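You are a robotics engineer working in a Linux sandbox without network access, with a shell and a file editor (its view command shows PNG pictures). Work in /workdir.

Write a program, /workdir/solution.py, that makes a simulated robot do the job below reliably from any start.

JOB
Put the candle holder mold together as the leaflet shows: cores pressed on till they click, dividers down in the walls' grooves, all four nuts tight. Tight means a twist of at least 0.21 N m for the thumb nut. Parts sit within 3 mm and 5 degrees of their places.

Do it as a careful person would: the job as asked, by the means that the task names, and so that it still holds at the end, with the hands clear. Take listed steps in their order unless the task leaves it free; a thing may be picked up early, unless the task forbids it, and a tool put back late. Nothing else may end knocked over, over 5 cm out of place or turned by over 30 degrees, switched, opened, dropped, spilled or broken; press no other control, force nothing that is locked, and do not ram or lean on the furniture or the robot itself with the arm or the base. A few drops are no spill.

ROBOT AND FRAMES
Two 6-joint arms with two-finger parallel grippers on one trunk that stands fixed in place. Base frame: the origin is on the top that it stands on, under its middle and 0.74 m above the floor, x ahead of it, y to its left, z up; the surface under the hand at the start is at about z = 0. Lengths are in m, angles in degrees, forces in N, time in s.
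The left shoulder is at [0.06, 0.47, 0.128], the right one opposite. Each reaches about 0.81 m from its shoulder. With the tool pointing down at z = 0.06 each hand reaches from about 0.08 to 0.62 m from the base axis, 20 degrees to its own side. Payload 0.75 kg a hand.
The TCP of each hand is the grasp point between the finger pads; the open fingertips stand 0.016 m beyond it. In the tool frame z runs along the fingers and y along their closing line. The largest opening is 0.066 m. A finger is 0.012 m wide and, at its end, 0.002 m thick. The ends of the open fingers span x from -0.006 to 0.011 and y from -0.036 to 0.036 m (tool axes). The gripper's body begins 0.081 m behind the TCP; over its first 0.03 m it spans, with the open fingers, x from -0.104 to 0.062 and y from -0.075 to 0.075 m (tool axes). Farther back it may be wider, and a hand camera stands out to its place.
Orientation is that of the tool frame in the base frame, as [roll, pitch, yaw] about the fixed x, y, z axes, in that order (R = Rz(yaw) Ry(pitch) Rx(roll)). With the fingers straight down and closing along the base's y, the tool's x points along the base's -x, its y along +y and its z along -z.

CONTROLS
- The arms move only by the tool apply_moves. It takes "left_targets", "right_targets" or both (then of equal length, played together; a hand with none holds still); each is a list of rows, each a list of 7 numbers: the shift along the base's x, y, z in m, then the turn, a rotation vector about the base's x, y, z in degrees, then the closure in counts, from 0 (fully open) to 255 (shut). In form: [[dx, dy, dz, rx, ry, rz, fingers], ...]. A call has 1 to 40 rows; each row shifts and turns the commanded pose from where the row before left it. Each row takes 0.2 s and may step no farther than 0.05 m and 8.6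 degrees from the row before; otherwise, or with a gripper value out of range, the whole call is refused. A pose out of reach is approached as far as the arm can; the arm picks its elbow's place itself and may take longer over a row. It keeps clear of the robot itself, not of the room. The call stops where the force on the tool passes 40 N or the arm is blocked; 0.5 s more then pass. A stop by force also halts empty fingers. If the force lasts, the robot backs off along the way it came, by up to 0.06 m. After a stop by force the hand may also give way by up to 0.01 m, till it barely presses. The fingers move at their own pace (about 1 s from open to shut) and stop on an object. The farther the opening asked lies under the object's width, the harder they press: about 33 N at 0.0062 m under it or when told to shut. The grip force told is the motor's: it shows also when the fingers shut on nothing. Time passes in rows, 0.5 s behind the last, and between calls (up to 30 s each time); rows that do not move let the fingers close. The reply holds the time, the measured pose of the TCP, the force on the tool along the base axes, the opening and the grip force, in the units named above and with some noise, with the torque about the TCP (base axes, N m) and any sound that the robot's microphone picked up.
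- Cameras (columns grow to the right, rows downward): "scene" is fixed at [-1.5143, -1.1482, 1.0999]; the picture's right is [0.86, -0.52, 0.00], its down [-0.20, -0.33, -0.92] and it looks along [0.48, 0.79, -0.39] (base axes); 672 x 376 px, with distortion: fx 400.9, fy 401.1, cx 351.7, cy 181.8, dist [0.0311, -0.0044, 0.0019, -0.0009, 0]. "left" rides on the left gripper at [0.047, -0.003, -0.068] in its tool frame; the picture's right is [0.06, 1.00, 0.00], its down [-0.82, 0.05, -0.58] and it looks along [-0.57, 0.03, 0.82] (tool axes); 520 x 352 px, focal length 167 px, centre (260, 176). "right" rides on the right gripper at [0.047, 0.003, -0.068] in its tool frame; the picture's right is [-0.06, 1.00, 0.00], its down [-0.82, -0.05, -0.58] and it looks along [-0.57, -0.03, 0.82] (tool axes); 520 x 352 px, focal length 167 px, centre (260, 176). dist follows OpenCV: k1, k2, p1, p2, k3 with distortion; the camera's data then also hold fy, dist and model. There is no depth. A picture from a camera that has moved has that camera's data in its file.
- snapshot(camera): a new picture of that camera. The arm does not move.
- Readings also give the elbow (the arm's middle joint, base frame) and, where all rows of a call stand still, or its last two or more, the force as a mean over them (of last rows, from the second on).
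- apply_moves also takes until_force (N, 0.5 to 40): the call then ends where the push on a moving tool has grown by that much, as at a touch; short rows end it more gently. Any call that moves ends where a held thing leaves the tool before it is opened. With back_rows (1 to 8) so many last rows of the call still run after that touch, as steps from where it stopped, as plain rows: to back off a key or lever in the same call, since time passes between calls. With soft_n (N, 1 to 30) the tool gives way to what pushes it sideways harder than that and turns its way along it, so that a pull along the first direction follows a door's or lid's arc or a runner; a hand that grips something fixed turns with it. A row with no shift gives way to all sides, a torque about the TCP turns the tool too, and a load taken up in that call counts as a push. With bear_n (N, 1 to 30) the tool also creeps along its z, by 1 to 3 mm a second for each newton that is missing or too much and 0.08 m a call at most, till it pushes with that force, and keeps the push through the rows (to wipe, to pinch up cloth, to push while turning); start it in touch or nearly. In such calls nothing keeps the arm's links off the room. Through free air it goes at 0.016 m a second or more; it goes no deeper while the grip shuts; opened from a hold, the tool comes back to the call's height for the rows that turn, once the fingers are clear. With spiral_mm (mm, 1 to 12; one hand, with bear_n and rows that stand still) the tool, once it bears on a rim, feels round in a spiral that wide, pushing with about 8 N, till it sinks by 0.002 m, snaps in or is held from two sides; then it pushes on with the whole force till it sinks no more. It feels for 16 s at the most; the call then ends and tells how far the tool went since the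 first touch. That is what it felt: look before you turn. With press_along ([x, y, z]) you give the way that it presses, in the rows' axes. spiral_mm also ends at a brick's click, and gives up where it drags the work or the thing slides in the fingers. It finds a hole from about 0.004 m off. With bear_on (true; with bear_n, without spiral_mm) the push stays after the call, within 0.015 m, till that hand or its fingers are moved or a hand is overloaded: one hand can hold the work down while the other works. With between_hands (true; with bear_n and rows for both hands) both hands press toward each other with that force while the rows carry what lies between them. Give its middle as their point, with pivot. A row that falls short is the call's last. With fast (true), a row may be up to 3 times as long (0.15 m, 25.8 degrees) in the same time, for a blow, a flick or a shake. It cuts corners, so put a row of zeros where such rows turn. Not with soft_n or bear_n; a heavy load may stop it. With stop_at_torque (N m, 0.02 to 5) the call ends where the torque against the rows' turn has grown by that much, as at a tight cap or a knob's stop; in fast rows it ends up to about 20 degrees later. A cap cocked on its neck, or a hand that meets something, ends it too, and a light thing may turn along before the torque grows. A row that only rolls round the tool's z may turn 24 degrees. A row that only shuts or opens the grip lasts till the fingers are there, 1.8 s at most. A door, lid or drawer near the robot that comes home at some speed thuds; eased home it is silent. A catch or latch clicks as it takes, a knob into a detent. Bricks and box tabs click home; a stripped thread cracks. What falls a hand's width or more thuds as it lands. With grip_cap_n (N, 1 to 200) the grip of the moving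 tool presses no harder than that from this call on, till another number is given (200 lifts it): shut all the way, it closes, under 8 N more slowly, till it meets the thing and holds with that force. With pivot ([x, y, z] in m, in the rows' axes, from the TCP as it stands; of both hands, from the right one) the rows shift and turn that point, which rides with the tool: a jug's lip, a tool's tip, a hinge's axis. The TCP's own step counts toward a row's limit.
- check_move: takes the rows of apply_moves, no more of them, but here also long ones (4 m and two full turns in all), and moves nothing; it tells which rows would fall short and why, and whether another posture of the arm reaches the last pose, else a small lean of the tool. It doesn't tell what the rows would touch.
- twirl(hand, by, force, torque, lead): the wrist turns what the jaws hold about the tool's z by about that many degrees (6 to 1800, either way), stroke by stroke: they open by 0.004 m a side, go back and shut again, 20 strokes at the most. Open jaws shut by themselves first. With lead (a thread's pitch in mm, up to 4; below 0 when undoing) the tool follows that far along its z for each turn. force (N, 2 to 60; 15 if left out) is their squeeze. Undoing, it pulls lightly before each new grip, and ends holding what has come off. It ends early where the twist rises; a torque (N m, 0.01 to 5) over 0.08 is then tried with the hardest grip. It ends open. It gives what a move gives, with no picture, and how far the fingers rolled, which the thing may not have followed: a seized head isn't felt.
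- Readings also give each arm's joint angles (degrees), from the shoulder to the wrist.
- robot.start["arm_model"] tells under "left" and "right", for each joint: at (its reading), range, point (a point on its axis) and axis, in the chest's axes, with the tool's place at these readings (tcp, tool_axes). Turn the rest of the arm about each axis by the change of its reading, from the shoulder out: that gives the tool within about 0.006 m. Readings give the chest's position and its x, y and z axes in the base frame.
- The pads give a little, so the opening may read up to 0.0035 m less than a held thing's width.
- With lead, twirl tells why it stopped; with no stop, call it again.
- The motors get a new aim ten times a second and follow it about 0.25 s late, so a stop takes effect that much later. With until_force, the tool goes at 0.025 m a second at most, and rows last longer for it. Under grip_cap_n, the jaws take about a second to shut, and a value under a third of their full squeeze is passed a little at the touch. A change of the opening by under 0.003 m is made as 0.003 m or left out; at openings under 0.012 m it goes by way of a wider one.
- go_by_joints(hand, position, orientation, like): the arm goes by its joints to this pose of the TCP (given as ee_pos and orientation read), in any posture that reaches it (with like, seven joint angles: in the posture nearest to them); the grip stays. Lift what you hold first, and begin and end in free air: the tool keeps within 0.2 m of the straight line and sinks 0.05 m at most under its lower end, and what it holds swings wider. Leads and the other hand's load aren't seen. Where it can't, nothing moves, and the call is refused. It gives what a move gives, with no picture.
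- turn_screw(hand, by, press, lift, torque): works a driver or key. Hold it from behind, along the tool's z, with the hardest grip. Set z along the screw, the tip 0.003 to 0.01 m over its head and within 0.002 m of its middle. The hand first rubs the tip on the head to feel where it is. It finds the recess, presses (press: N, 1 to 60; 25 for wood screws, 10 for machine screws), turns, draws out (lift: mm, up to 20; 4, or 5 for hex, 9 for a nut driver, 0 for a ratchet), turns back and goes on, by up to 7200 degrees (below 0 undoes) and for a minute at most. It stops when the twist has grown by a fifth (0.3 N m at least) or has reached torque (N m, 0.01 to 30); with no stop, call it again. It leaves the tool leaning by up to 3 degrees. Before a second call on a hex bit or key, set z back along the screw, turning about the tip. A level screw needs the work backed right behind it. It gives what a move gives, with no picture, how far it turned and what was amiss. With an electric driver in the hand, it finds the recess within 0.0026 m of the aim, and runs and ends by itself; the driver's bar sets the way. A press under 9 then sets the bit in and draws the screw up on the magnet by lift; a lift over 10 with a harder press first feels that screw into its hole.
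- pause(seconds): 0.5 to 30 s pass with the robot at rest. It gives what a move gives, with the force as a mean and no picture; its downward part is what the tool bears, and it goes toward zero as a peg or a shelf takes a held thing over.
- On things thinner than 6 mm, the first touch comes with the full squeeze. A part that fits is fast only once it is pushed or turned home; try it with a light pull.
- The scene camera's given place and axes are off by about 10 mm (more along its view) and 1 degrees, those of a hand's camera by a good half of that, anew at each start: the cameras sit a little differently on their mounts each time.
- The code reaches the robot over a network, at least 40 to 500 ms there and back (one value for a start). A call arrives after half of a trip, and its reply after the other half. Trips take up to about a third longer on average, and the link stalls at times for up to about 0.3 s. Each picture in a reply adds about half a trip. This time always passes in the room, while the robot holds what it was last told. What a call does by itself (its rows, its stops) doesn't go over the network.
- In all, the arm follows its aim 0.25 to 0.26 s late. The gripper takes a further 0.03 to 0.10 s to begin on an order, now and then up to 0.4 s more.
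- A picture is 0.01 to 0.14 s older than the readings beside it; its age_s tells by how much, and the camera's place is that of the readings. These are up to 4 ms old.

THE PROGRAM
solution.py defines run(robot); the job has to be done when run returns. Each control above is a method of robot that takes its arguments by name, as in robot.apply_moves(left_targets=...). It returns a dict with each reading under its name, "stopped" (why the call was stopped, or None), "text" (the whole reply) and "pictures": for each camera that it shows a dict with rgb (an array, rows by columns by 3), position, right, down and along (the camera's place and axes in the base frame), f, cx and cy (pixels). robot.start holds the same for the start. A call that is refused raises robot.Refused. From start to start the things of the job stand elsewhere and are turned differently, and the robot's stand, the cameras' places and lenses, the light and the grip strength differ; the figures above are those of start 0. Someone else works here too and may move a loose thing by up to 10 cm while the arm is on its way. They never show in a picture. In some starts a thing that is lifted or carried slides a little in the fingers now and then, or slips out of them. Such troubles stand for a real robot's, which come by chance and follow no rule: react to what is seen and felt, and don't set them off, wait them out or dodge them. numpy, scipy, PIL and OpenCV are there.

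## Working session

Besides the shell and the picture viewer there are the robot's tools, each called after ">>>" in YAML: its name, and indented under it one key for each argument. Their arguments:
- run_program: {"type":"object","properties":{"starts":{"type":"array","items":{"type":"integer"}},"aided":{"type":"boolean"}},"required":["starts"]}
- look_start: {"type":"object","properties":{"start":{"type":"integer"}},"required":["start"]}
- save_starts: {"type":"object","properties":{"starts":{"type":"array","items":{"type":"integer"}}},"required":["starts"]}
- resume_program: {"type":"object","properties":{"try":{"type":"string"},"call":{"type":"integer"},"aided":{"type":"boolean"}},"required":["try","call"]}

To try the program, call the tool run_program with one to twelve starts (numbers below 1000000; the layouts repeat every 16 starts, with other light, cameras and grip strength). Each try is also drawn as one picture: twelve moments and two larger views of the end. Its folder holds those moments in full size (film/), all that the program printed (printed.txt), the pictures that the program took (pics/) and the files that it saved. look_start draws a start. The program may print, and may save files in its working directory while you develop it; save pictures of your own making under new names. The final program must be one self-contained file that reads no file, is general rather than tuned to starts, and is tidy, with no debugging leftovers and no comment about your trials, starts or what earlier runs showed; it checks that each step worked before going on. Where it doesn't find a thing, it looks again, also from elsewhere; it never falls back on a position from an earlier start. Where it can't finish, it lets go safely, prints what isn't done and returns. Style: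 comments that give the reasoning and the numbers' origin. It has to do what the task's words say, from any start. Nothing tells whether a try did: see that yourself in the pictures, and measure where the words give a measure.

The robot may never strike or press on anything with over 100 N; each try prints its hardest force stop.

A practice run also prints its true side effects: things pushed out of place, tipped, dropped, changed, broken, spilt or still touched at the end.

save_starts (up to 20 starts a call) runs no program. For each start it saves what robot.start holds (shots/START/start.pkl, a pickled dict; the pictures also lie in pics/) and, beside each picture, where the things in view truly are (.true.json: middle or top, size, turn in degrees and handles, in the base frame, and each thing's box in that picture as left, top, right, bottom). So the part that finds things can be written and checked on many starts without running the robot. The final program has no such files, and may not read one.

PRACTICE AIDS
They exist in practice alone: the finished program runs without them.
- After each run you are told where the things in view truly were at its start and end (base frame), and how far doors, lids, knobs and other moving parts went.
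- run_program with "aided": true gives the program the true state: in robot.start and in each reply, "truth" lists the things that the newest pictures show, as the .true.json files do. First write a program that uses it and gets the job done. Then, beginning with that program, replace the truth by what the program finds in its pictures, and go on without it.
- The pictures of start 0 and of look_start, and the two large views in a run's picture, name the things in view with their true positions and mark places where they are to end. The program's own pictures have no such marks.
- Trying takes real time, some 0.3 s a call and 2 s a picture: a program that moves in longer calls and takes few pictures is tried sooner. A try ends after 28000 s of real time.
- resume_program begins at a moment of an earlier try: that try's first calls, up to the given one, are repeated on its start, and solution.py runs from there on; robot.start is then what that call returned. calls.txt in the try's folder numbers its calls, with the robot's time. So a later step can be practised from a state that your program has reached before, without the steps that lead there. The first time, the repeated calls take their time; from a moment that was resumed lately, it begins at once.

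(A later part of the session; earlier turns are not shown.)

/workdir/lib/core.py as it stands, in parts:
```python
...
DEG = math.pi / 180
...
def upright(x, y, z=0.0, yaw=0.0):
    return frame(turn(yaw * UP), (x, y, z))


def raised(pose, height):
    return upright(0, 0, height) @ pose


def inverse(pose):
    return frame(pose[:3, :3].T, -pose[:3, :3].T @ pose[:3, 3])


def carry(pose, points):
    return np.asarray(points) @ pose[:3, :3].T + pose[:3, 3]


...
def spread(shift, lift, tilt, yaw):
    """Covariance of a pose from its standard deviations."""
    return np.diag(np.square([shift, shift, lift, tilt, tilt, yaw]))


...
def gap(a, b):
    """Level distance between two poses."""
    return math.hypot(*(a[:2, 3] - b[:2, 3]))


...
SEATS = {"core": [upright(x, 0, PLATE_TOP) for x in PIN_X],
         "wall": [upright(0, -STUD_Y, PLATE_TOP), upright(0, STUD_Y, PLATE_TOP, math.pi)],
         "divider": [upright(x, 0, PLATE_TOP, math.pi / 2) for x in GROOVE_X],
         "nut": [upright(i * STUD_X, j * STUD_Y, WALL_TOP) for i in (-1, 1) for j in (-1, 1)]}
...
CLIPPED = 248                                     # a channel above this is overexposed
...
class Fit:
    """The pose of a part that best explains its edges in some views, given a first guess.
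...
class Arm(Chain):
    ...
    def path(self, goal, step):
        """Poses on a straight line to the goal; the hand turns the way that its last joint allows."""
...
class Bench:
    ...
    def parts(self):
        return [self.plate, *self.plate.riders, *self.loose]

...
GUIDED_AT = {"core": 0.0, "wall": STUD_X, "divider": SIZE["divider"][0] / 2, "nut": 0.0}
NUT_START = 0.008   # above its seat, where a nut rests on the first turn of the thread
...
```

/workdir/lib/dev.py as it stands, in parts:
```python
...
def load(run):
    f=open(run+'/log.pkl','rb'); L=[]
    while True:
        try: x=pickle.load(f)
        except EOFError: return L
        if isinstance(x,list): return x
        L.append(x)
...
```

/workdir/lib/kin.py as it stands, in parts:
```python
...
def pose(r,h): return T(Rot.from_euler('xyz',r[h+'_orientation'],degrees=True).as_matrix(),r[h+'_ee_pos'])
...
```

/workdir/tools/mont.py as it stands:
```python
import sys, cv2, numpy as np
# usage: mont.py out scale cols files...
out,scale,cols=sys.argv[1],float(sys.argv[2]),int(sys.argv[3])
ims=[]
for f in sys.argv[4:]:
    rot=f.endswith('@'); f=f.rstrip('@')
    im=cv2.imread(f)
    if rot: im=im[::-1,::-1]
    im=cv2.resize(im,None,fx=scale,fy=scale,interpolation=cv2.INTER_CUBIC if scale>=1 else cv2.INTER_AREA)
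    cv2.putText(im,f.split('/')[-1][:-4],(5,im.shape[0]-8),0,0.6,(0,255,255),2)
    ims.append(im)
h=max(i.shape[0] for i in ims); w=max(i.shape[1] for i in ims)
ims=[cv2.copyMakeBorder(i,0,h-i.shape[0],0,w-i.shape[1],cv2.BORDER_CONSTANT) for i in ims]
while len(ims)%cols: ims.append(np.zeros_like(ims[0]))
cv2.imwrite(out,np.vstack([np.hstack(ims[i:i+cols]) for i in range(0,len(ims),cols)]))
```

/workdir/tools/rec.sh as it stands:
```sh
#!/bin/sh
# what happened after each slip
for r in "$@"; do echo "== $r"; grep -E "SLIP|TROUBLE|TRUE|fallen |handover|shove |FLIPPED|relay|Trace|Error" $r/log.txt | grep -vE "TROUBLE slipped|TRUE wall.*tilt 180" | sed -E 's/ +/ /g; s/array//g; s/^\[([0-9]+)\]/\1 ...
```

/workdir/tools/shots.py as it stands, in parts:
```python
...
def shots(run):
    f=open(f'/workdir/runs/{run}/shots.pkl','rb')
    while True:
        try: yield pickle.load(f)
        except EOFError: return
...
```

>>> run_program:
  starts: [92,93,94,95,96,97,98,99]
  aided: true

```text
start 92: the program ran to its end; ended at 1604 s after 649 calls; force stops 0; side effects: none; picture: runs/031_start92/film.png
truly, at the start (base frame, m): mold base plate middle [0.28, 0.026, 0.038], turned -90.0 degrees; grooved mold wall middle [0.267, 0.247, 0.02], turned 168.0 degrees; grooved mold wall middle [0.345, 0.398, 0.02], turned -175.0 degrees; mold divider middle [0.221, -0.205, 0.026], turned -90.0 degrees; mold divider middle [0.257, -0.205, 0.026], turned -90.0 degrees; mold divider middle [0.293, -0.205, 0.026], turned -90.0 degrees; mold divider middle [0.329, -0.205, 0.026], turned -90.0 degrees; round mold core middle [0.387, 0.156, 0.009], turned -87.0 degrees; round mold core middle [0.406, -0.129, 0.009], turned -30.0 degrees; round mold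 core middle [0.391, -0.053, 0.009], turned 69.0 degrees; thumb nut middle [0.165, 0.017, 0.007], turned 116.0 degrees; thumb nut middle [0.406, -0.202, 0.007], turned -109.0 degrees; thumb nut middle [0.178, -0.327, 0.007], turned -112.0 degrees; thumb nut middle [0.299, -0.314, 0.007], turned 23.0 degrees; large mixing cup middle [0.57, -0.44, 0.054], turned 131.0 degrees; large mixing cup middle [0.62, -0.36, 0.054], turned -86.0 degrees
truly, at the end (base frame, m): mold base plate middle [0.273, 0.047, 0.038], turned -89.0 degrees; grooved mold wall middle [0.23, 0.046, 0.037], turned -89.0 degrees; grooved mold wall middle [0.316, 0.048, 0.037], turned 91.0 degrees; mold divider middle [0.276, -0.057, 0.037], turned -179.0 degrees; mold divider middle [0.271, 0.081, 0.037], turned 1.0 degrees; mold divider middle [0.266, 0.118, 0.049], turned 31.0 degrees; mold divider middle [0.275, 0.012, 0.037], turned -179.0 degrees; round mold core middle [0.273, 0.047, 0.026], turned -22.0 degrees; round mold core middle [0.275, -0.022, 0.026], turned -44.0 degrees; round mold core middle [0.271, 0.116, 0.026], turned 151.0 degrees; thumb nut middle [0.165, 0.017, 0.007], turned 116.0 degrees; thumb nut middle [0.406, -0.202, 0.007], turned -109.0 degrees; thumb nut middle [0.178, -0.327, 0.007], turned -112.0 degrees; thumb nut middle [0.299, -0.314, 0.007], turned 23.0 degrees; poured mosaic piece middle [0.21, 0.504, 0.008], turned -120.0 degrees; poured mosaic piece middle [0.316, 0.506, 0.008], turned -75.0 degrees
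Not done: 1 divider(s) not fitted, 4 nut(s) not fitted.  Last trouble: None.

start 93: the program ran to its end; ended at 2184 s after 865 calls; force stops 0; side effects: none; picture: runs/031_start93/film.png
truly, at the start (base frame, m): mold base plate middle [0.229, -0.04, 0.038], turned -136.0 degrees; grooved mold wall middle [0.283, 0.155, 0.02], turned 0.0 degrees; grooved mold wall middle [0.291, 0.277, 0.02], turned -170.0 degrees; mold divider middle [0.271, -0.255, 0.026], turned -90.0 degrees; mold divider middle [0.307, -0.255, 0.026], turned -90.0 degrees; mold divider middle [0.343, -0.255, 0.026], turned -90.0 degrees; mold divider middle [0.379, -0.255, 0.026], turned -90.0 degrees; round mold core middle [0.418, 0.364, 0.009], turned 5.0 degrees; round mold core middle [0.487, -0.129, 0.009], turned -101.0 degrees; round mold core middle [0.47, 0.022, 0.009], turned -107.0 degrees; thumb nut middle [0.495, -0.232, 0.007], turned 122.0 degrees; thumb nut middle [0.427, -0.267, 0.007], turned -125.0 degrees; thumb nut middle [0.251, -0.395, 0.007], turned -71.0 degrees; thumb nut middle [0.506, -0.297, 0.007], turned 148.0 degrees; poured mosaic piece middle [0.366, 0.456, 0.008], turned -75.0 degrees; poured mosaic piece middle [0.463, 0.456, 0.008], turned -140.0 degrees
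truly, at the end (base frame, m): mold base plate middle [0.228, -0.04, 0.038], turned -136.0 degrees; grooved mold wall middle [0.199, -0.009, 0.037], turned -136.0 degrees; grooved mold wall middle [0.258, -0.071, 0.037], turned 44.0 degrees; mold divider middle [0.154, -0.113, 0.037], turned -46.0 degrees; mold divider middle [0.33, -0.106, 0.02], turned -135.0 degrees; mold divider middle [0.303, 0.033, 0.037], turned 134.0 degrees; mold divider middle [0.204, -0.065, 0.037], turned 134.0 degrees; round mold core middle [0.278, 0.008, 0.026], turned -19.0 degrees; round mold core middle [0.228, -0.04, 0.026], turned 174.0 degrees; round mold core middle [0.179, -0.088, 0.026], turned -148.0 degrees; thumb nut middle [0.224, -0.055, 0.042], turned -125.0 degrees; thumb nut middle [0.169, -0.157, 0.071], turned -82.0 degrees; thumb nut middle [0.167, -0.108, 0.049], turned -57.0 degrees; thumb nut middle [0.506, -0.297, 0.007], turned 148.0 degrees; poured mosaic piece middle [0.26, 0.454, 0.008], turned -120.0 degrees; poured mosaic piece middle [0.366, 0.456, 0.008], turned -75.0 degrees
Not done: 1 divider(s) not fitted, 3 nut(s) not fitted.  Last trouble: no divider is in sight that a hand could bring to its place.

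start 94: the program ran to its end; ended at 3207 s after 1174 calls; force stops 0; side effects: none; picture: runs/031_start94/film.png
truly, at the start (base frame, m): mold base plate middle [0.247, 0.062, 0.038], turned -22.0 degrees; grooved mold wall middle [0.357, 0.208, 0.02], turned -178.0 degrees; grooved mold wall middle [0.478, 0.332, 0.02], turned -12.0 degrees; mold divider middle [0.271, -0.255, 0.026], turned -90.0 degrees; mold divider middle [0.307, -0.255, 0.026], turned -90.0 degrees; mold divider middle [0.343, -0.255, 0.026], turned -90.0 degrees; mold divider middle [0.379, -0.255, 0.026], turned -90.0 degrees; round mold core middle [0.307, -0.152, 0.009], turned 72.0 degrees; round mold core middle [0.454, -0.034, 0.009], turned 52.0 degrees; round mold core middle [0.375, -0.133, 0.009], turned -174.0 degrees; thumb nut middle [0.493, -0.31, 0.007], turned 152.0 degrees; thumb nut middle [0.368, -0.356, 0.007], turned -26.0 degrees; thumb nut middle [0.158, -0.199, 0.007], turned 105.0 degrees; thumb nut middle [0.231, -0.119, 0.007], turned -169.0 degrees; poured mosaic piece middle [0.366, 0.456, 0.008], turned -75.0 degrees; poured mosaic piece middle [0.463, 0.456, 0.008], turned -140.0 degrees
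truly, at the end (base frame, m): 
Not done: 1 divider(s) not fitted, 4 nut(s) not fitted.  Last trouble: no divider is in sight that a hand could bring to its place.

start 95: the program ran to its end; ended at 1957 s after 747 calls; force stops 0; side effects: none; picture: runs/031_start95/film.png
truly, at the start (base frame, m): mold base plate middle [0.34, 0.03, 0.038], turned -90.0 degrees; grooved mold wall middle [0.276, 0.254, 0.02], turned 165.0 degrees; grooved mold wall middle [0.514, 0.36, 0.02], turned -7.0 degrees; mold divider middle [0.271, -0.205, 0.026], turned -90.0 degrees; mold divider middle [0.307, -0.205, 0.026], turned -90.0 degrees; mold divider middle [0.343, -0.205, 0.026], turned -90.0 degrees; mold divider middle [0.379, -0.205, 0.026], turned -90.0 degrees; round mold core middle [0.467, -0.05, 0.009], turned 86.0 degrees; round mold core middle [0.454, 0.138, 0.009], turned -52.0 degrees; round mold core middle [0.22, 0.068, 0.009], turned -146.0 degrees; thumb nut middle [0.102, -0.126, 0.007], turned 128.0 degrees; thumb nut middle [0.55, -0.258, 0.007], turned 38.0 degrees; thumb nut middle [0.305, -0.374, 0.007], turned 97.0 degrees; thumb nut middle [0.208, -0.102, 0.007], turned -100.0 degrees; large mixing cup middle [0.62, -0.44, 0.054], turned 131.0 degrees; leaflet middle [0.615, 0.082, 0.133], turned -90.0 degrees
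truly, at the end (base frame, m): mold base plate middle [0.34, 0.03, 0.038], turned -90.0 degrees; grooved mold wall middle [0.383, 0.031, 0.037], turned 90.0 degrees; grooved mold wall middle [0.298, 0.031, 0.037], turned -90.0 degrees; mold divider middle [0.341, -0.073, 0.037], turned 180.0 degrees; mold divider middle [0.341, 0.066, 0.037], turned 0.0 degrees; mold divider middle [0.339, 0.134, 0.037], turned 0.0 degrees; mold divider middle [0.226, 0.002, 0.02], turned -90.0 degrees; round mold core middle [0.34, -0.039, 0.026], turned -139.0 degrees; round mold core middle [0.34, 0.03, 0.026], turned 45.0 degrees; round mold core middle [0.34, 0.099, 0.026], turned -143.0 degrees; thumb nut middle [0.297, 0.154, 0.071], turned 87.0 degrees; thumb nut middle [0.55, -0.258, 0.007], turned 38.0 degrees; thumb nut middle [0.337, -0.061, 0.049], turned 175.0 degrees; thumb nut middle [0.208, -0.102, 0.007], turned -100.0 degrees; poured mosaic piece middle [0.26, 0.504, 0.008], turned -120.0 degrees; poured mosaic piece middle [0.366, 0.506, 0.008], turned -75.0 degrees
Not done: 1 divider(s) not fitted, 3 nut(s) not fitted.  Last trouble: no divider is in sight that a hand could bring to its place.

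start 96: the program ran to its end; ended at 1157 s after 442 calls; force stops 0; side effects: none; picture: runs/031_start96/film.png
truly, at the start (base frame, m): mold base plate middle [0.207, -0.013, 0.038], turned 108.0 degrees; grooved mold wall middle [0.295, 0.182, 0.02], turned -177.0 degrees; grooved mold wall middle [0.304, 0.31, 0.02], turned -5.0 degrees; mold divider middle [0.271, -0.255, 0.026], turned -90.0 degrees; mold divider middle [0.307, -0.255, 0.026], turned -90.0 degrees; mold divider middle [0.343, -0.255, 0.026], turned -90.0 degrees; mold divider middle [0.379, -0.255, 0.026], turned -90.0 degrees; round mold core middle [0.41, -0.001, 0.009], turned -30.0 degrees; round mold core middle [0.44, -0.092, 0.009], turned -66.0 degrees; round mold core middle [0.451, -0.343, 0.009], turned 169.0 degrees; thumb nut middle [0.422, -0.172, 0.007], turned -160.0 degrees; thumb nut middle [0.55, -0.283, 0.007], turned 177.0 degrees; thumb nut middle [0.487, -0.197, 0.007], turned 72.0 degrees; thumb nut middle [0.363, -0.325, 0.007], turned 110.0 degrees; poured mosaic piece middle [0.366, 0.456, 0.008], turned -75.0 degrees; poured mosaic piece middle [0.463, 0.456, 0.008], turned -140.0 degrees
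truly, at the end (base frame, m): mold base plate middle [0.207, -0.013, 0.038], turned 108.0 degrees; grooved mold wall middle [0.247, 0.0, 0.037], turned 107.0 degrees; grooved mold wall middle [0.166, -0.026, 0.037], turned -72.0 degrees; mold divider middle [0.176, -0.004, 0.037], turned -73.0 degrees; mold divider middle [0.307, -0.255, 0.026], turned -90.0 degrees; mold divider middle [0.343, -0.255, 0.026], turned -90.0 degrees; mold divider middle [0.237, -0.113, 0.037], turned -163.0 degrees; round mold core middle [0.186, 0.052, 0.026], turned 75.0 degrees; round mold core middle [0.228, -0.079, 0.026], turned -28.0 degrees; round mold core middle [0.207, -0.013, 0.026], turned -141.0 degrees; thumb nut middle [0.422, -0.172, 0.007], turned -160.0 degrees; thumb nut middle [0.55, -0.283, 0.007], turned 177.0 degrees; thumb nut middle [0.487, -0.197, 0.007], turned 72.0 degrees; thumb nut middle [0.363, -0.325, 0.007], turned 110.0 degrees; poured mosaic piece middle [0.26, 0.454, 0.008], turned -120.0 degrees; poured mosaic piece middle [0.366, 0.456, 0.008], turned -75.0 degrees
Not done: 3 divider(s) not fitted, 4 nut(s) not fitted.  Last trouble: no divider is in sight that a hand could bring to its place.

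start 97: the program ran to its end; ended at 1377 s after 503 calls; force stops 0; side effects: none; picture: runs/031_start97/film.png
truly, at the start (base frame, m): mold base plate middle [0.287, -0.069, 0.038], turned -87.0 degrees; grooved mold wall middle [0.205, 0.147, 0.02], turned -180.0 degrees; grooved mold wall middle [0.387, 0.281, 0.02], turned 174.0 degrees; mold divider middle [0.221, -0.305, 0.026], turned -90.0 degrees; mold divider middle [0.257, -0.305, 0.026], turned -90.0 degrees; mold divider middle [0.293, -0.305, 0.026], turned -90.0 degrees; mold divider middle [0.329, -0.305, 0.026], turned -90.0 degrees; round mold core middle [0.397, 0.072, 0.009], turned 11.0 degrees; round mold core middle [0.41, -0.193, 0.009], turned 99.0 degrees; round mold core middle [0.131, -0.225, 0.009], turned -131.0 degrees; thumb nut middle [0.498, -0.378, 0.007], turned -177.0 degrees; thumb nut middle [0.39, -0.479, 0.007], turned 174.0 degrees; thumb nut middle [0.331, -0.398, 0.007], turned -61.0 degrees; thumb nut middle [0.11, -0.344, 0.007], turned -104.0 degrees; poured mosaic piece middle [0.412, 0.508, 0.008], turned -55.0 degrees; poured mosaic piece middle [0.413, 0.406, 0.008], turned -140.0 degrees
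truly, at the end (base frame, m): mold base plate middle [0.287, -0.069, 0.038], turned -87.0 degrees; grooved mold wall middle [0.33, -0.067, 0.037], turned 93.0 degrees; grooved mold wall middle [0.244, -0.071, 0.037], turned -87.0 degrees; mold divider middle [0.291, -0.173, 0.037], turned -177.0 degrees; mold divider middle [0.289, -0.104, 0.037], turned -177.0 degrees; mold divider middle [0.286, -0.035, 0.037], turned -178.0 degrees; mold divider middle [0.301, -0.146, 0.068], turned -176.0 degrees; round mold core middle [0.283, 0.0, 0.026], turned -8.0 degrees; round mold core middle [0.29, -0.138, 0.026], turned 125.0 degrees; round mold core middle [0.287, -0.069, 0.026], turned -154.0 degrees; thumb nut middle [0.498, -0.378, 0.007], turned -177.0 degrees; thumb nut middle [0.39, -0.479, 0.007], turned 174.0 degrees; thumb nut middle [0.331, -0.398, 0.007], turned -61.0 degrees; thumb nut middle [0.11, -0.344, 0.007], turned -104.0 degrees; poured mosaic piece middle [0.21, 0.404, 0.008], turned -120.0 degrees; poured mosaic piece middle [0.316, 0.406, 0.008], turned -75.0 degrees
Not done: 1 divider(s) not fitted, 4 nut(s) not fitted.  Last trouble: no divider is in sight that a hand could bring to its place.

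start 98: the program ran to its end; ended at 888 s after 434 calls; force stops 0; side effects: none; picture: runs/031_start98/film.png
truly, at the start (base frame, m): mold base plate middle [0.189, 0.044, 0.038], turned 80.0 degrees; grooved mold wall middle [0.339, 0.265, 0.02], turned 178.0 degrees; grooved mold wall middle [0.435, 0.343, 0.02], turned -1.0 degrees; mold divider middle [0.221, -0.205, 0.026], turned -90.0 degrees; mold divider middle [0.257, -0.205, 0.026], turned -90.0 degrees; mold divider middle [0.293, -0.205, 0.026], turned -90.0 degrees; mold divider middle [0.329, -0.205, 0.026], turned -90.0 degrees; round mold core middle [0.429, 0.422, 0.009], turned -136.0 degrees; round mold core middle [0.354, -0.067, 0.009], turned 105.0 degrees; round mold core middle [0.343, 0.205, 0.009], turned 74.0 degrees; thumb nut middle [0.42, 0.024, 0.007], turned 124.0 degrees; thumb nut middle [0.2, -0.283, 0.007], turned 71.0 degrees; thumb nut middle [0.444, -0.367, 0.007], turned 90.0 degrees; thumb nut middle [0.14, -0.188, 0.007], turned 177.0 degrees; leaflet middle [0.576, -0.004, 0.133], turned -90.0 degrees; large mixing cup middle [0.62, -0.36, 0.054], turned -86.0 degrees
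truly, at the end (base frame, m): mold base plate middle [0.189, 0.044, 0.038], turned 80.0 degrees; grooved mold wall middle [0.232, 0.036, 0.037], turned 80.0 degrees; grooved mold wall middle [0.147, 0.051, 0.037], turned -100.0 degrees; mold divider middle [0.182, 0.01, 0.037], turned 169.0 degrees; mold divider middle [0.198, 0.1, 0.038], turned -93.0 degrees; mold divider middle [0.293, -0.205, 0.026], turned -90.0 degrees; mold divider middle [0.169, -0.058, 0.037], turned 170.0 degrees; thumb nut middle [0.42, 0.024, 0.007], turned 124.0 degrees; thumb nut middle [0.2, -0.283, 0.007], turned 71.0 degrees; thumb nut middle [0.444, -0.367, 0.007], turned 90.0 degrees; thumb nut middle [0.14, -0.188, 0.007], turned 177.0 degrees; poured mosaic piece middle [0.21, 0.504, 0.008], turned -120.0 degrees; poured mosaic piece middle [0.316, 0.506, 0.008], turned -75.0 degrees; poured mosaic piece middle [0.21, 0.605, 0.008], turned -20.0 degrees; poured mosaic piece middle [0.413, 0.506, 0.008], turned -140.0 degrees; poured mosaic piece middle [0.317, 0.607, 0.008], turned -50.0 degrees
Not done: 2 divider(s) not fitted, 4 nut(s) not fitted.  Last trouble: no divider is in sight that a hand could bring to its place.

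start 99: the program ran to its end; ended at 2005 s after 832 calls; force stops 0; side effects: none; picture: runs/031_start99/film.png
truly, at the start (base frame, m): mold base plate middle [0.257, -0.045, 0.038], turned 99.0 degrees; grooved mold wall middle [0.323, 0.15, 0.02], turned 177.0 degrees; grooved mold wall middle [0.233, 0.314, 0.02], turned -149.0 degrees; mold divider middle [0.271, -0.255, 0.026], turned -90.0 degrees; mold divider middle [0.307, -0.255, 0.026], turned -90.0 degrees; mold divider middle [0.343, -0.255, 0.026], turned -90.0 degrees; mold divider middle [0.379, -0.255, 0.026], turned -90.0 degrees; round mold core middle [0.418, -0.04, 0.009], turned 60.0 degrees; round mold core middle [0.441, -0.269, 0.009], turned 36.0 degrees; round mold core middle [0.404, -0.116, 0.009], turned 13.0 degrees; thumb nut middle [0.517, -0.316, 0.007], turned 111.0 degrees; thumb nut middle [0.261, -0.458, 0.007], turned -155.0 degrees; thumb nut middle [0.445, -0.346, 0.007], turned 42.0 degrees; thumb nut middle [0.227, -0.329, 0.007], turned 136.0 degrees; leaflet middle [0.607, -0.04, 0.133], turned -85.0 degrees; large mixing cup middle [0.62, -0.49, 0.054], turned 131.0 degrees
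truly, at the end (base frame, m): mold base plate middle [0.256, -0.044, 0.038], turned 99.0 degrees; grooved mold wall middle [0.298, -0.036, 0.037], turned 99.0 degrees; grooved mold wall middle [0.213, -0.05, 0.037], turned -81.0 degrees; mold divider middle [0.274, -0.146, 0.037], turned -171.0 degrees; mold divider middle [0.263, -0.077, 0.037], turned -171.0 degrees; mold divider middle [0.153, -0.069, 0.02], turned -90.0 degrees; mold divider middle [0.239, 0.058, 0.037], turned 9.0 degrees; round mold core middle [0.245, 0.024, 0.026], turned 123.0 degrees; round mold core middle [0.267, -0.112, 0.026], turned 137.0 degrees; round mold core middle [0.256, -0.044, 0.026], turned 32.0 degrees; thumb nut middle [0.517, -0.316, 0.007], turned 111.0 degrees; thumb nut middle [0.263, -0.067, 0.049], turned -169.0 degrees; thumb nut middle [0.445, -0.346, 0.007], turned 42.0 degrees; thumb nut middle [0.227, -0.329, 0.007], turned 136.0 degrees; poured mosaic piece middle [0.26, 0.454, 0.008], turned -120.0 degrees; poured mosaic piece middle [0.366, 0.456, 0.008], turned -75.0 degrees
Not done: 1 divider(s) not fitted, 4 nut(s) not fitted.  Last trouble: no divider is in sight that a hand could bring to its place.
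```

```bash
cd /workdir; sed -i 's/SLIP|TROUBLE|TRUE|fallen /SLIP|TROUBLE|TRUE (nut|divider)|open_cell|fallen /' tools/rec.sh; for s in 92 93 94 95; do W=1300 sh tools/rec.sh runs/031_start$s; done
```

```text
== runs/031_start92
248 plan divider right relay 4.8 from [ 292.34 -203.82] to [155. -35.] lean 0 room 0.009 | 
271 SLIP divider 3 [56.42 7.12 94.73] plate 90 | 312 fallen divider (True, ([272.25, 98.08, 48.6 ]), 25, 32) | 312 TRUE divider [0.274, 0.097, 0.049] tilt 79 yaw 31.0 | 312 plan shove divider ('left', ([269.3 , 43.52, 65.84]), ([268.69, 60.08, 65.84])) | 354 fallen divider (True, ([271.21, 101.02, 48.4 ]), 24, 31) | 354 TRUE divider [0.274, 0.1, 0.049] tilt 80 yaw 31.0 | 354 plan shove divider ('left', ([267.64, 46.51, 65.56]), ([267.21, 63.07, 65.56])) | 396 fallen divider (True, ([269.93, 104.16, 48.6 ]), 25, 32) | 396 TRUE divider [0.272, 0.103, 0.049] tilt 79 yaw 31.0 | 396 plan shove divider ('left', ([266.47, 49.62, 65.85]), ([266.02, 66.19, 65.85])) | 438 fallen divider (True, ([268.97, 107.21, 49.04]), 24, 32) | 438 TRUE divider [0.271, 0.106, 0.049] tilt 79 yaw 31.0 | 438 plan shove divider ('left', ([265.41, 52.67, 66.12]), ([264.96, 69.23, 66.12])) | 480 fallen divider (True, ([267.4 , 110.87, 48.5 ]), 24, 32) | 480 TRUE divider [0.27, 0.109, 0.049] tilt 79 yaw 31.0 | 480 plan shove divider ('left', ([263.98, 56.33, 65.63]), ([263.5 , 72.89, 65.63])) | 522 fallen divider (True, ([266.11, 113.5 , 48.35]), 25, 32) | 522 TRUE divider [0.268, 0.112, 0.049] tilt 79 yaw 31.0 | 522 plan shove divider ('left', ([262.98, 58.93, 65.67]), ([262.44, 75.49, 65.67])) | 564 fallen di
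== runs/031_start93

200 SLIP divider 1 [ 83.86 -25.76 101.24] plate 44 | 238 fallen divider (True, ([318.78, 52.06, 20.47]), 4, 40) | 238 TRUE divider [0.317, 0.051, 0.02] tilt 90 yaw -139.0 | 238 plan divider left relay 12.5 from [318.93 51.9 ] to [330. 210.] lean -25 room 0.009 | 260 HO | 
359 SLIP nut 0 [-96.03 -4.09 96.2 ] plate 44 | 400 fallen nut (True, ([ 167.01, -106.36, 47.27]), 16, -48) | 400 TRUE divider [0.203, -0.063, 0.037] tilt 180 yaw 134.0 | 400 TRUE nut [0.167, -0.108, 0.049] tilt 77 yaw -57.0 | 400 plan shove nut None | 400 plan divider - open_cell -0.0345 | 453 fallen nut None | 453 TRUE divider [0.294, -0.14, 0.02] tilt 180 yaw 45.0 | 453 TRUE nut [0.167, -0.108, 0.049] tilt 77 yaw -57.0 | 
508 SLIP nut 1 [-28.24 -7.21 95.4 ] plate 44 | 549 fallen nut (False, ([225.06, -53.61, 41.7 ]), 1, 0) | 560 fallen nut (True, ([ 166.87, -106.57, 47.48]), 15, -47) | 560 TRUE divider [0.204, -0.065, 0.037] tilt 180 yaw 134.0 | 560 TRUE nut [0.224, -0.055, 0.042] tilt 180 yaw -125.0 | 560 TRUE nut [0.167, -0.108, 0.049] tilt 76 yaw -57.0 | 560 plan shove nut None | 560 plan divider - open_cell 0.0345 | 613 fallen nut (False, ([225.1 , -53.68, 41.58]), 0, 0) | 624 fallen nut (True, ([ 166.84, -106.59, 47.21]), 15, -45) | 624 TRUE divider [0.204, -0.065, 0.037] tilt 180 yaw 134.0 | 624 TRUE nut [0.224, -0.055, 0.042] tilt 180 yaw -125.0 | 624 TRUE nut [0.167, -0.108, 0.049] tilt 76 yaw -57.0 | 624 plan shove nut None | 624 T: no divider is in sight that a hand could bring to its place | 661 fallen nut (False, ([225.07, -53.7 , 42.13]), 1, 4) | 672 fallen nut (True, ([ 166.88, -106.67, 47.26]), 15, -47) | 672 TRUE divider [0.204, -0.065, 0.037] tilt 180 yaw 134.0 | 672 TRUE nut [0.224, -0.055, 0.042] tilt 180 yaw -125.0 | 672 TRUE nut [0.167, -0.108, 0.049] tilt 76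 yaw -57.0 | 672 plan shove nut None | 672 T: no divider is in sight that a hand could bring to its place | 709 fallen nut (False, ([225.19, -53.4 , 41.59]), 2, -2) | 720 fallen nut (True, ([ 166.99, -106.58, 47.8 ]), 15, 
== runs/031_start94
73 T: the core is not where it was | 
247 SLIP divider 2 [-74.99 -10.18 98.94] plate 158 | 288 fallen divider None | 288 TRUE divider [0.32, 0.035, 0.048] tilt 90 yaw -110.0 | 315 T: no divider is in sight that a hand could bring to its place | 352 fallen divider None | 352 TRUE divider [0.32, 0.035, 0.048] tilt 90 yaw -112.0 | 352 T: no divider is in sight that a hand could bring to its place | 389 fallen divider (True, ([316.54, 34.04, 48.17]), 22, -112) | 389 TRUE divider [0.32, 0.035, 0.048] tilt 90 yaw -112.0 | 389 plan divider left relay 17.0 from [316.88 35.11] to [330. 210.] lean 18 room 0.009 | 410 HO | 469 T: the divider has not stayed in its place | 496 TRUE divider [0.15, 0.1, 0.037] tilt 180 yaw -112.0 | 496 plan shove divider None | 496 plan divider - open_cell 0.0345 | 548 fallen divider (False, ([147.43, 99.8 , 35.45]), 2, 68) | 
600 SLIP nut 0 [-31.96 1.76 99.61] plate 158 | 641 fallen nut (True, ([266.31, 53.02, 49.35]), 8, 68) | 641 TRUE divider [0.151, 0.099, 0.037] tilt 180 yaw 68.0 | 641 TRUE nut [0.27, 0.054, 0.049] tilt 83 yaw 72.0 | 641 plan shove nut ('left', ([292.93, 42.48, 63.85]), ([277.52, 48.58, 63.85])) | 683 fallen nut (True, ([263.59, 51.92, 48.13]), 10, 67) | 683 plan shove nut None | 683 plan divider - open_cell 0.0345 | 736 fallen nut (True, ([263.87, 51.85, 48.83]), 11, 67) | 736 TRUE divider [0.148, 0.1, 0.037] tilt 180 yaw 69.0 | 736 TRUE nut [0.267, 0.052, 0.049] tilt 84 yaw 71.0 | 736 plan shove nut ('left', ([290.25, 40.49, 63.33]), ([275.03, 47.04, 63.33])) | 778 fallen nut (True, ([261.91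, 53.7 , 48.54]), 6, 69) | 778 TRUE divider [0.147, 0.101, 0.037] tilt 180 yaw 69.0 | 778 TRUE nut [0.265, 0.054, 0.049] tilt 84 yaw 71.0 | 778 plan shove nut ('left', ([288.42, 43.34, 63.49]), ([272.99, 49.37, 63.49])) | 820 fallen nut (True, ([259.43, 56.22, 48.66]), 10, 66) | 820 plan shove nut None | 820 T: no divider is in sight that a hand could bring to its place | 857 fallen nut (True, ([259.4 , 56.34, 49.3 ]), 9, 69) | 857 plan shove nut ('left', ([286.44, 45.98, 63.8 ]), ([270.96, 51.91, 63.8 ])) | 899 fallen nut (True, ([258.06, 58.2 , 48.59]), 7, 69) | 899 TRUE divider [0.143, 0.1
== runs/031_start95
53 T: the core is not where it was | 234 plan divider right relay 6.2 from [ 304.68 -204.71] to [155. -0.] lean 0 room 0.009 | 270 plan divider right relay 4.8 from [ 340.95 -204.81] to [155. -0.] lean 0 room 0.009 | 
295 SLIP divider 3 [-67.35 11.73 99.71] plate 90 | 336 fallen divider (True, ([304.18, -35.09, 60.95]), 7, 120) | 336 TRUE divider [0.306, -0.035, 0.06] tilt 90 yaw 120.0 | 343 HO | 
396 SLIP nut 0 [-74.4 9.98 99.3 ] plate 90 | 438 fallen nut (False, ([336.9 , -46.54, 42.4 ]), 3, -1) | 438 TRUE nut [0.339, -0.046, 0.042] tilt 0 yaw -97.0 | 
464 SLIP nut 1 [-94.11 10.42 99.62] plate 90 | 505 fallen nut (True, ([336.36, -61.75, 49.47]), 10, -3) | 505 TRUE nut [0.297, 0.154, 0.071] tilt 0 yaw 87.0 | 505 TRUE nut [0.338, -0.061, 0.049] tilt 78 yaw 174.0 | 505 plan shove nut None | 505 plan divider - open_cell -0.0345 | 557 fallen nut (True, ([336.3 , -61.71, 49.04]), 10, -2) | 557 TRUE nut [0.297, 0.154, 0.071] tilt 0 yaw 87.0 | 557 TRUE nut [0.338, -0.061, 0.049] tilt 78 yaw 175.0 | 557 plan shove nut None | 557 T: no divider is in sight that a hand could bring to its place | 594 fallen nut (True, ([336.47, -61.71, 49.51]), 13, 0) | 594 TRUE nut [0.297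, 0.154, 0.071] tilt 0 yaw 87.0 | 594 TRUE nut [0.338, -0.061, 0.049] tilt 78 yaw 175.0 | 594 plan shove nut None | 594 T: no divider is in sight that a hand could bring to its place | 631 fallen nut (True, ([336.39, -61.79, 49.7 ]), 11, -2) | 631 TRUE nut [0.297, 0.154, 0.071] tilt 0 yaw 87.0 | 631 TRUE nut [0.338, -0.061, 0.049] tilt 78 yaw 175.0 | 631 plan shove nut None | 631 T: no divider is in sight that a hand could bring to its place | 668 fallen nut (True, ([336.33, -61.55, 48.99]), 14, -3) | 668 TRUE nut [0.297, 0.154, 0.071] tilt 0 yaw 87.0 | 668 TRUE nut [0.338, -0.061, 0.049] tilt 78 yaw 175.0 | 668 plan shove nut ('right', ([334.65, -90.95, 64.26]), ([335.53
```

```bash
cd /workdir; for s in 96 97 98 99; do W=900 sh tools/rec.sh runs/031_start$s; done
```

```text
== runs/031_start96

215 SLIP divider 1 [-63.26 -13.91 97.59] plate 107 | 256 fallen divider (False, ([175.02, -7.08, 34.65]), 4, 106) | 256 TRUE divider [0.176, -0.004, 0.037] tilt 180 yaw -73.0 | 256 plan shove divider None | 256 T: no divider is in sight that a hand could bring to its place | 293 fallen divider (False, ([176.75, -6.73, 34.28]), 1, 106) | 293 TRUE divider [0.176, -0.004, 0.037] tilt 180 yaw -73.0 | 293 plan shove divider None | 293 T: no divider is in sight that a hand could bring to its place | 330 fallen divider (False, ([175.86, -6.89, 34.52]), 2, 106) | 330 TRUE divider [0.176, -0.004, 0.037] tilt 180 yaw -73.0 | 330 plan shove divider None | 330 T: no divider is in sight that a hand could bring to its place | 367 fallen divider (False, ([175.52, -6.74, 33.73]), 2, 106) | 367 TRUE divider [0.176, -0.004, 0.037] tilt 180 yaw -73.0 | 367 plan shove divider None | 367 T: no divider is in 
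== runs/031_start97

197 SLIP divider 1 [-77.65 -25.38 97.94] plate 93 | 238 fallen divider None | 238 TRUE divider [0.302, -0.146, 0.068] tilt 29 yaw -176.0 | 280 T: no divider is in sight that a hand could bring to its place | 317 fallen divider None | 317 TRUE divider [0.301, -0.146, 0.068] tilt 29 yaw -176.0 | 317 T: no divider is in sight that a hand could bring to its place | 354 fallen divider None | 354 TRUE divider [0.301, -0.146, 0.068] tilt 29 yaw -176.0 | 354 T: no divider is in sight that a hand could bring to its place | 391 fallen divider None | 391 TRUE divider [0.301, -0.146, 0.068] tilt 29 yaw -176.0 | 391 T: no divider is in sight that a hand could bring to its place | 428 fallen divider None | 428 TRUE divider [0.301, -0.146, 0.068] tilt 29 yaw -176.0 | 428 T: no divider is in sight that a hand could bring to its place | 465 fallen divider None | 465 TRUE divider [0.301, -0.146, 0.068] ti
== runs/031_start98
115 T: the wall is not where it was | 251 plan divider right relay 6.4 from [ 260.66 -208.11] to [295. -0.] lean 0 room 0.009 | 
273 SLIP divider 2 [ 58.96 -12.82 94.76] plate 79 | 304 TRUE divider [0.198, 0.1, 0.038] tilt 90 yaw -93.0 | 304 plan shove divider None | 304 T: no divider is in sight that a hand could bring to its place | 330 TRUE divider [0.198, 0.1, 0.038] tilt 90 yaw -93.0 | 330 plan shove divider None | 330 T: no divider is in sight that a hand could bring to its place | 356 TRUE divider [0.198, 0.1, 0.038] tilt 90 yaw -93.0 | 356 plan shove divider None | 356 T: no divider is in sight that a hand could bring to its place | 382 TRUE divider [0.198, 0.1, 0.038] tilt 90 yaw -93.0 | 382 plan shove divider None | 382 T: no divider is in sight that a hand could bring to its place | 408 TRUE divider [0.198, 0.1, 0.038] tilt 90 yaw -93.0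 | 408 plan shove divider None | 408 T: no divider is in sight that a hand could bring to its place | 434 TRUE divider [0.198, 0.1, 0.038] tilt 90 yaw -93.0 | 434 plan sh
== runs/031_start99

207 SLIP divider 1 [42.2 3.97 99.42] plate 100 | 238 TRUE divider [0.238, 0.009, 0.038] tilt 90 yaw 97.0 | 238 plan shove divider None | 238 T: no divider is in sight that a hand could bring to its place | 264 TRUE divider [0.238, 0.009, 0.038] tilt 90 yaw 97.0 | 264 plan shove divider None | 264 T: no divider is in sight that a hand could bring to its place | 300 fallen divider (True, ([239.87, 10.4 , 38.88]), 0, 97) | 300 TRUE divider [0.238, 0.009, 0.038] tilt 90 yaw 97.0 | 300 plan shove divider ('left', ([258.43, -43.28, 53.46]), ([239.09, 117.13, 53.46])) | 342 fallen divider (True, ([227.12, 80.96, 21.5 ]), 1, 99) | 342 TRUE divider [0.225, 0.08, 0.02] tilt 90 yaw 99.0 | 342 plan divider left relay 11.5 from [227.17 80.94] to [330. 210.] lean -25 room 0.009 | 364 HO | 409 T: the divider has not stayed in its place | 446 fallen divider (False, ([241.32, 56.79, 36.93]), 9, 9) | 446 
549 SLIP nut 0 [-26.11 -1.77 98.93] plate 100 | 590 fallen nut (True, ([265.19, -66.47, 48.56]), 8, 11) | 590 plan shove nut None | 590 plan divider - open_cell 0.0345 | 642 fallen nut (True, ([265.09, -66.09, 48.11]), 6, 10) | 642 TRUE divider [0.239, 0.058, 0.037] tilt 180 yaw 10.0 | 642 TRUE nut [0.263, -0.067, 0.049] tilt 82 yaw -168.0 | 642 plan shove nut None | 642 T: no divider is in sight that a hand could bring to its place | 679 fallen nut (True, ([265.17, -66.05, 49.01]), 7, 11) | 679 TRUE divider [0.239, 0.058, 0.037] tilt 180 yaw 10.0 | 679 TRUE nut [0.263, -0.067, 0.049] tilt 82 yaw -168.0 | 679 plan shove nut None | 679 T: no divider is in sight that a hand could bring to its place |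 716 fallen nut (True, ([265.07, -65.88, 48.54]), 10, 9) | 716 TRUE divider [0.239, 0.058, 0.037] tilt 180 yaw 10.0 | 716 TRUE nut [0.263, -0.067, 0.049] tilt 82 yaw -168.0 | 716 plan shove nut
```

```bash
cd /workdir; ls runs | sed 's/_start.*//' | uniq -c | awk '{printf "%s:%s ",$2,$1}'; echo; for r in runs/01[6-9]_* runs/02* runs/03*; do [ -f $r/log.txt ] || continue; grep -E "SLIP|TROUBLE|fallen [a-z]|UNSEEN" $r/log.txt | awk -v r=$r '/SLIP/{s=1;next} /TROUBLE slipped/{next} /TROUBLE/{ if($0~/left the|slipp|lost|leaves|stopped/){print r, substr($0,1,110); w=1}; next} w&&/fallen|UNSEEN/{print "      ",substr($0,1,100); w=0}'; done | sed -E 's/ +/ /g; s/array//; s/runs.//' | head -70
```

```text
002:1 003:1 004:3 005:1 006:1 008:2 009:1 010:1 011:2 012:1 013:1 014:1 015:12 016:4 017:12 018:3 019:6 020:12 021:8 026:4 027:8 028:8 030:10 031:8 
016_start0 [148] TROUBLE the left arm stopped: stopped in row 5 (left hand): the held thing left the tool; the commanded 
016_start12 [129] TROUBLE the left arm stopped: stopped in row 6 (left hand): the held thing left the tool; the commanded 
017_start32 [894] TROUBLE the left arm stopped: stopped in row 10 (left hand): the held thing left the tool; the commanded
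017_start33 [550] TROUBLE the right arm stopped: stopped in row 16 (right hand): the held thing left the tool; the command
017_start33 [792] TROUBLE the left arm stopped: stopped in row 23 (left hand): the held thing left the tool; the commanded
 [963] UNSEEN wall [0.438, 0.024, 0.037] tilt 0 yaw 146.0
017_start38 [654] TROUBLE the right arm stopped: stopped in row 13 (right hand): the held thing left the tool; the command
017_start38 [904] TROUBLE the right arm stopped: stopped in row 15 (right hand): the held thing left the tool; the command
017_start38 [1178] TROUBLE the right arm stopped: stopped in row 9 (right hand): the held thing left the tool; the command
017_start39 [431] TROUBLE the right arm stopped: stopped in row 9 (right hand): the held thing left the tool; the commande
017_start41 [537] TROUBLE the right arm stopped: stopped in row 16 (right hand): the held thing left the tool; the command
017_start42 [141] TROUBLE the left arm stopped: stopped in row 11 (left hand): the held thing left the tool; the commanded
 [167] UNSEEN wall [0.32, 0.33, 0.011] tilt 90 yaw -179.0
017_start44 [248] TROUBLE the right arm stopped: stopped in row 6 (right hand): the held thing left the tool; the commande
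017_start44 [491] TROUBLE the right arm stopped: stopped in row 15 (right hand): the held thing left the tool; the command
017_start44 [797] TROUBLE the right arm stopped: stopped in row 13 (right hand): the held thing left the tool; the command
019_start49 [117] TROUBLE the right arm stopped: stopped in row 33 (right hand): the held thing left the tool; the command
020_start34 [299] TROUBLE the right arm stopped: stopped in row 6 (right hand): the held thing left the tool; the commande
020_start42 [688] TROUBLE the left arm stopped: stopped in row 40 (left hand): the held thing left the tool; the commanded
020_start44 [281] TROUBLE the right arm stopped: stopped in row 10 (right hand): the held thing left the tool; the command
020_start55 [220] TROUBLE the right arm stopped: stopped in row 10 (right hand): the held thing left the tool; the command
 [259] fallen divider (True, ([ 313.32, -255.76, 21.72]), 1, -96)
020_start56 [218] TROUBLE the right arm stopped: stopped in row 20 (right hand): the held thing left the tool; the command
027_start71 [339] TROUBLE the right arm stopped: stopped in row 17 (right hand): the force on the tool passed its limit at
 [376] fallen divider (True, ([ 334.79, -192.58, 14.88]), 21, 15)
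027_start73 [696] TROUBLE the right arm stopped: stopped in row 24 (right hand): the force on the tool passed its limit at
 [734] fallen divider (True, ([ 337.89, -139.19, 20.81]), 8, 105)
027_start74 [209] TROUBLE the right arm stopped: stopped in row 5 (right hand): the held thing left the tool; the commande
 [542] fallen nut (True, ([192.87, -5.16, 14.85]), 1, -75)
028_start77 [622] TROUBLE the right arm stopped: stopped in row 11 (right hand): the held thing left the tool; the command
028_start83 [604] TROUBLE the right arm stopped: stopped in row 7 (right hand): the force on the tool changed by as much a
 [641] fallen divider (True, ([ 341.53, -197.05, 3.95]), 1, 9)
030_start79 [191] TROUBLE the left arm stopped: stopped in row 30 (left hand): the held thing left the tool; the commanded
 [229] fallen core (False, ([236.79, 53.97, 26.63]), 2, 16)
030_start85 [715] TROUBLE the right arm stopped: stopped in row 40 (right hand): the held thing left the tool; the command
 [753] fallen nut None
030_start85 [815] TROUBLE the left arm stopped: stopped in row 25 (left hand): the held thing left the tool; the commanded
 [853] fallen nut (False, ([187.54, -1.35, 6.56]), 2, -5)
030_start89 [703] TROUBLE the right arm stopped: stopped in row 8 (right hand): the force on the tool changed by as much a
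 [740] fallen divider (True, ([318.98, -69.98, 38.73]), 2, 97)
030_start89 [744] TROUBLE the right arm stopped: stopped in row 8 (right hand): the force on the tool changed by as much a
 [781] fallen divider (True, ([317.53, -70.51, 38.48]), 1, 96)
030_start89 [869] TROUBLE the right arm stopped: stopped in row 6 (right hand): the force on the tool changed by as much a
031_start95 [672] TROUBLE the right arm stopped: stopped in row 5 (right hand): the force on the tool changed by as much a
 [709] fallen nut (True, ([335.2 , -61.73, 49.26]), 12, -1)
031_start99 [794] TROUBLE the right arm stopped: stopped in row 6 (right hand): the force on the tool changed by as much a
 [831] fallen nut (True, ([264.95, -65.58, 48.78]), 6, 10)
```

```bash
cd /workdir; grep -B14 -A1 "has not stayed" runs/031_start94/log.txt | sed -E 's/ +/ /g' | cut -c1-150 | head -18;  grep -B8 -A1 "has not stayed" runs/031_start99/log.txt | sed -E 's/ +/ /g' | cut -c1-150 | head -12; python3 tools/mont.py tmp/m.png 0.6 2 runs/031_start94/v0469_done.jpg runs/031_start99/v0409_done.jpg
```

```text
[460] seen [ 0.59 -0.31] -8.2
[462] inhand divider [ 0.07 0.06 -0.37] [-0.02 -0.45 0.14] 35/38 sd [1.07 0.21 0.98] 
[462] locate plate [-0.32 -0.53 1.53] [-0.4 0.21 0.06] 124/148 sd [0.07 0.1 0.11] 
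[462] locate plate [0.25 0.4 0.82] [-0.07 0.06 -0.02] 76/77 sd [0.09 0.14 0.22] 
[462] est-truth (rel plate) [ 0.45 1.69 -2.47] tilt 180 plate [0.246, 0.062, 0.038] -21.0
[462] sunk 10.9 [ 0.58 -0.3 ] [-0.5 0.5 -0.4]
[464] inhand divider [-1.12 -0.08 -1.39] [ 0.03 2.28 -0.35] 16/18 sd [1.47 0.22 2.43] 
[464] locate plate [-0.19 -0.48 1.4 ] [-0.44 0.24 0.01] 125/144 sd [0.05 0.09 0.08] 
[464] locate plate [0.18 0.26 1. ] [-0.22 0.09 -0.02] 76/79 sd [0.08 0.11 0.18] 
[464] est-truth (rel plate) [ 0.3 1.36 -4.18] tilt 180 plate [0.246, 0.062, 0.038] -21.0
[464] sunk -2.6 [-0.78 -0.33] [ 0.9 -0.5 2.3]
[469] locate plate [-0.24 -0.4 1.25] [-0.51 0.16 -0.01] 233/254 sd [0.07 0.09 0.1 ] 
[469] est-truth (rel plate) [ 0.12 0.44 -4.54] tilt 180 plate [0.246, 0.062, 0.038] -21.0
[469] check divider [-0.95 -0.2 -4.81] [ 0.29 2.83 -0.44] 36/36 sd [2. 0.93 2.89] 
[469] TROUBLE the divider has not stayed in its place
[496] find_mold [(1227, 1433), (19, 702), (326, 1454), (1221, 1426), (1221, 1413), (318, 1108)] [242.73 60.97]
[404] inhand divider [ 6.03 0.21 -4.36] [ -0.01 -10.8 -0.45] 16/22 sd [1.43 0.23 1.31] 
[404] locate plate [-0.56 0.45 0.92] [0.48 0.26 0. ] 179/202 sd [0.05 0.06 0.06] 
[404] locate plate [ 0.26 -0.36 0.68] [ 0.11 0.08 -0.01] 71/71 sd [0.09 0.1 0.15] 
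[404] est-truth (rel plate) [ 0.59 0.59 -5.95] tilt 180 plate [0.256, -0.045, 0.038] 99.0
[404] sunk 1.2 [5.49 0.34] [ 0.7 -0.2 -1.2]
[409] locate plate [-0.04 0.43 0.98] [0.45 0.3 0.05] 315/337 sd [0.06 0.06 0.08] 
[409] est-truth (rel plate) [ 0.9 -0.03 -6.52] tilt 180 plate [0.256, -0.045, 0.038] 99.0
[409] check divider [ 6.34 1.19 -5.43] [ 0.62 -10.67 -0.65] 44/44 sd [1.1 0.92 2.51] 
[409] TROUBLE the divider has not stayed in its place
[436] find_mold [(1274, 1457), (21, 631), (1261, 1443), (253, 799), (377, 1842), (1234, 1397)] [258.33 -43.38]
```

View /workdir/tmp/m.png

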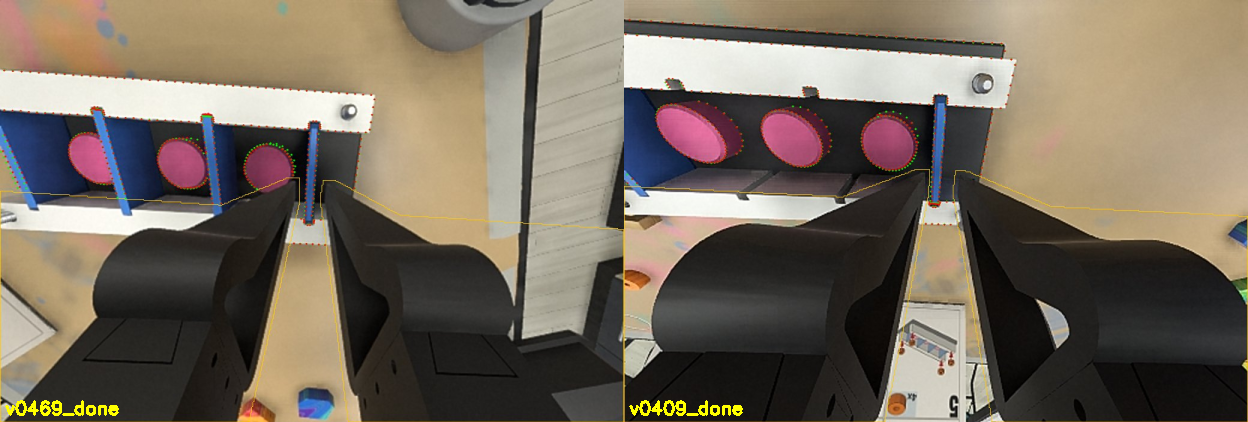

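```bash
cd /workdir; cat tools/shots.py; cat > tools/t_check.py <<'EOF'
import sys; sys.path.insert(0,'/workdir/tools'); sys.path.insert(0,'/workdir/lib')
import pickle,glob,numpy as np
from core import *
import core
res={}
for r in sys.argv[1:]:
    try: f=open(r+'/shots.pkl','rb')
    except OSError: continue
    while True:
        try: n,tag,v,parts,part,truth=pickle.load(f)
        except EOFError: break
        if tag!='done' or part.kind=='core': continue
        if not hasattr(v,'burnt'): v.burnt=v.raw.min(axis=2)>CLIPPED
        plate=parts[0]
        seat=min(SEATS[part.kind],key=lambda s:gap(plate.pose@s,part.pose))
        if seat[:3,0]@(inverse(plate.pose)@part.pose)[:3,0]<0 and part.kind=='divider': seat=seat@upright(0,0,0,math.pi)
        out=[]
        for dz in (0,-0.007):   # the model's seat lower than the part: as if the part stood too high
            g=plate.pose@raised(seat,NUT_START*(part.kind=='nut')+dz)
            fit=Fit(part,[v],g,spread(0.001,0.004,1.5*DEG,1*DEG),(6,3,2),[])
            e=GUIDED_AT[part.kind]; h=carry(inverse(g)@fit.pose,[(e,0,0),(-e,0,0)])[:,2]
            out+=[fit.matched,fit.share,h.max()*1e3,h.mean()*1e3]
        res.setdefault(part.kind,[]).append((out,r,n))
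np.set_printoptions(precision=2,suppress=True)
for k,L in res.items():
    A=np.array([o for o,_,_ in L]); print(k,len(A)); print(np.percentile(A,[0,2,50,98,100],axis=0))
    for o,r,n in L:
        if o[0]<14 or o[1]<.55 or o[2]>3.5: print('   ',r,n,np.array(o[:4]))
EOF
python3 tools/t_check.py runs/020_* runs/027_* runs/028_* runs/030_* runs/031_* | head -60
```

```text
import sys,pickle; sys.path.insert(0,'/workdir/lib')
import core as c, dev, numpy as np, cv2
def shots(run):
    f=open(f'/workdir/runs/{run}/shots.pkl','rb')
    while True:
        try: yield pickle.load(f)
        except EOFError: return
def crop(view,pt,w=40,h=40,k=5,im=None):
    u=view.project(c.carry(c.inverse(view.camera),[pt]))[0]; x,y=int(u[0]-w/2),int(u[1]-h/2)
    im=view.raw[:,:,::-1] if im is None else im; s=im.shape[1]//view.raw.shape[1]
    im=cv2.copyMakeBorder(np.ascontiguousarray(im),200*s,200*s,200*s,200*s,cv2.BORDER_CONSTANT)
    x,y=np.clip(x,-200,600),np.clip(y,-200,400)
    return cv2.resize(im[(y+200)*s:(y+200+h)*s,(x+200)*s:(x+200+w)*s],(w*k,h*k),interpolation=cv2.INTER_CUBIC)
wall 86
[[ 84.     0.83  -1.01  -1.7   84.     0.83   5.97   5.32]
 [ 98.2    0.92  -0.79  -1.02  98.9    0.92   6.13   5.84]
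 [115.     0.97  -0.02  -0.18 115.     0.97   6.92   6.74]
 [132.5    0.98   1.38   0.83 132.5    0.98   8.31   7.75]
 [137.     0.99   1.49   1.32 137.     0.99   8.32   8.27]]
divider 152
[[44.    0.68 -3.93 -4.03 40.    0.62  2.66  2.59]
 [48.02  0.79 -2.75 -2.89 48.    0.73  3.93  3.7 ]
 [60.    0.95  1.    0.65 60.    0.95  7.62  7.25]
 [66.    1.    6.38  5.72 66.    1.    9.28  8.9 ]
 [68.    1.    7.33  6.52 68.    1.   11.19 10.54]]
    runs/027_start73 210 [60.    0.94  6.6   5.86]
    runs/027_start73 366 [60.    0.94  6.2   5.57]
    runs/027_start73 449 [56.    0.88  4.75  4.66]
    runs/027_start73 769 [60.    0.94  6.39  5.73]
    runs/027_start73 894 [60.    0.94  7.33  6.52]
    runs/027_start73 1062 [65.    0.98  6.88  6.24]
    runs/030_start85 293 [44.    0.69  4.64  4.47]
nut 123
[[30.    0.56 -3.19 -3.19 30.    0.56  2.86  2.86]
 [35.44  0.66 -2.18 -2.18 35.    0.66  4.46  4.46]
 [47.    0.87 -0.33 -0.33 48.    0.89  6.45  6.45]
 [52.    1.    1.07  1.07 52.    1.    7.91  7.91]
 [53.    1.    1.23  1.23 53.    1.    8.16  8.16]]
```

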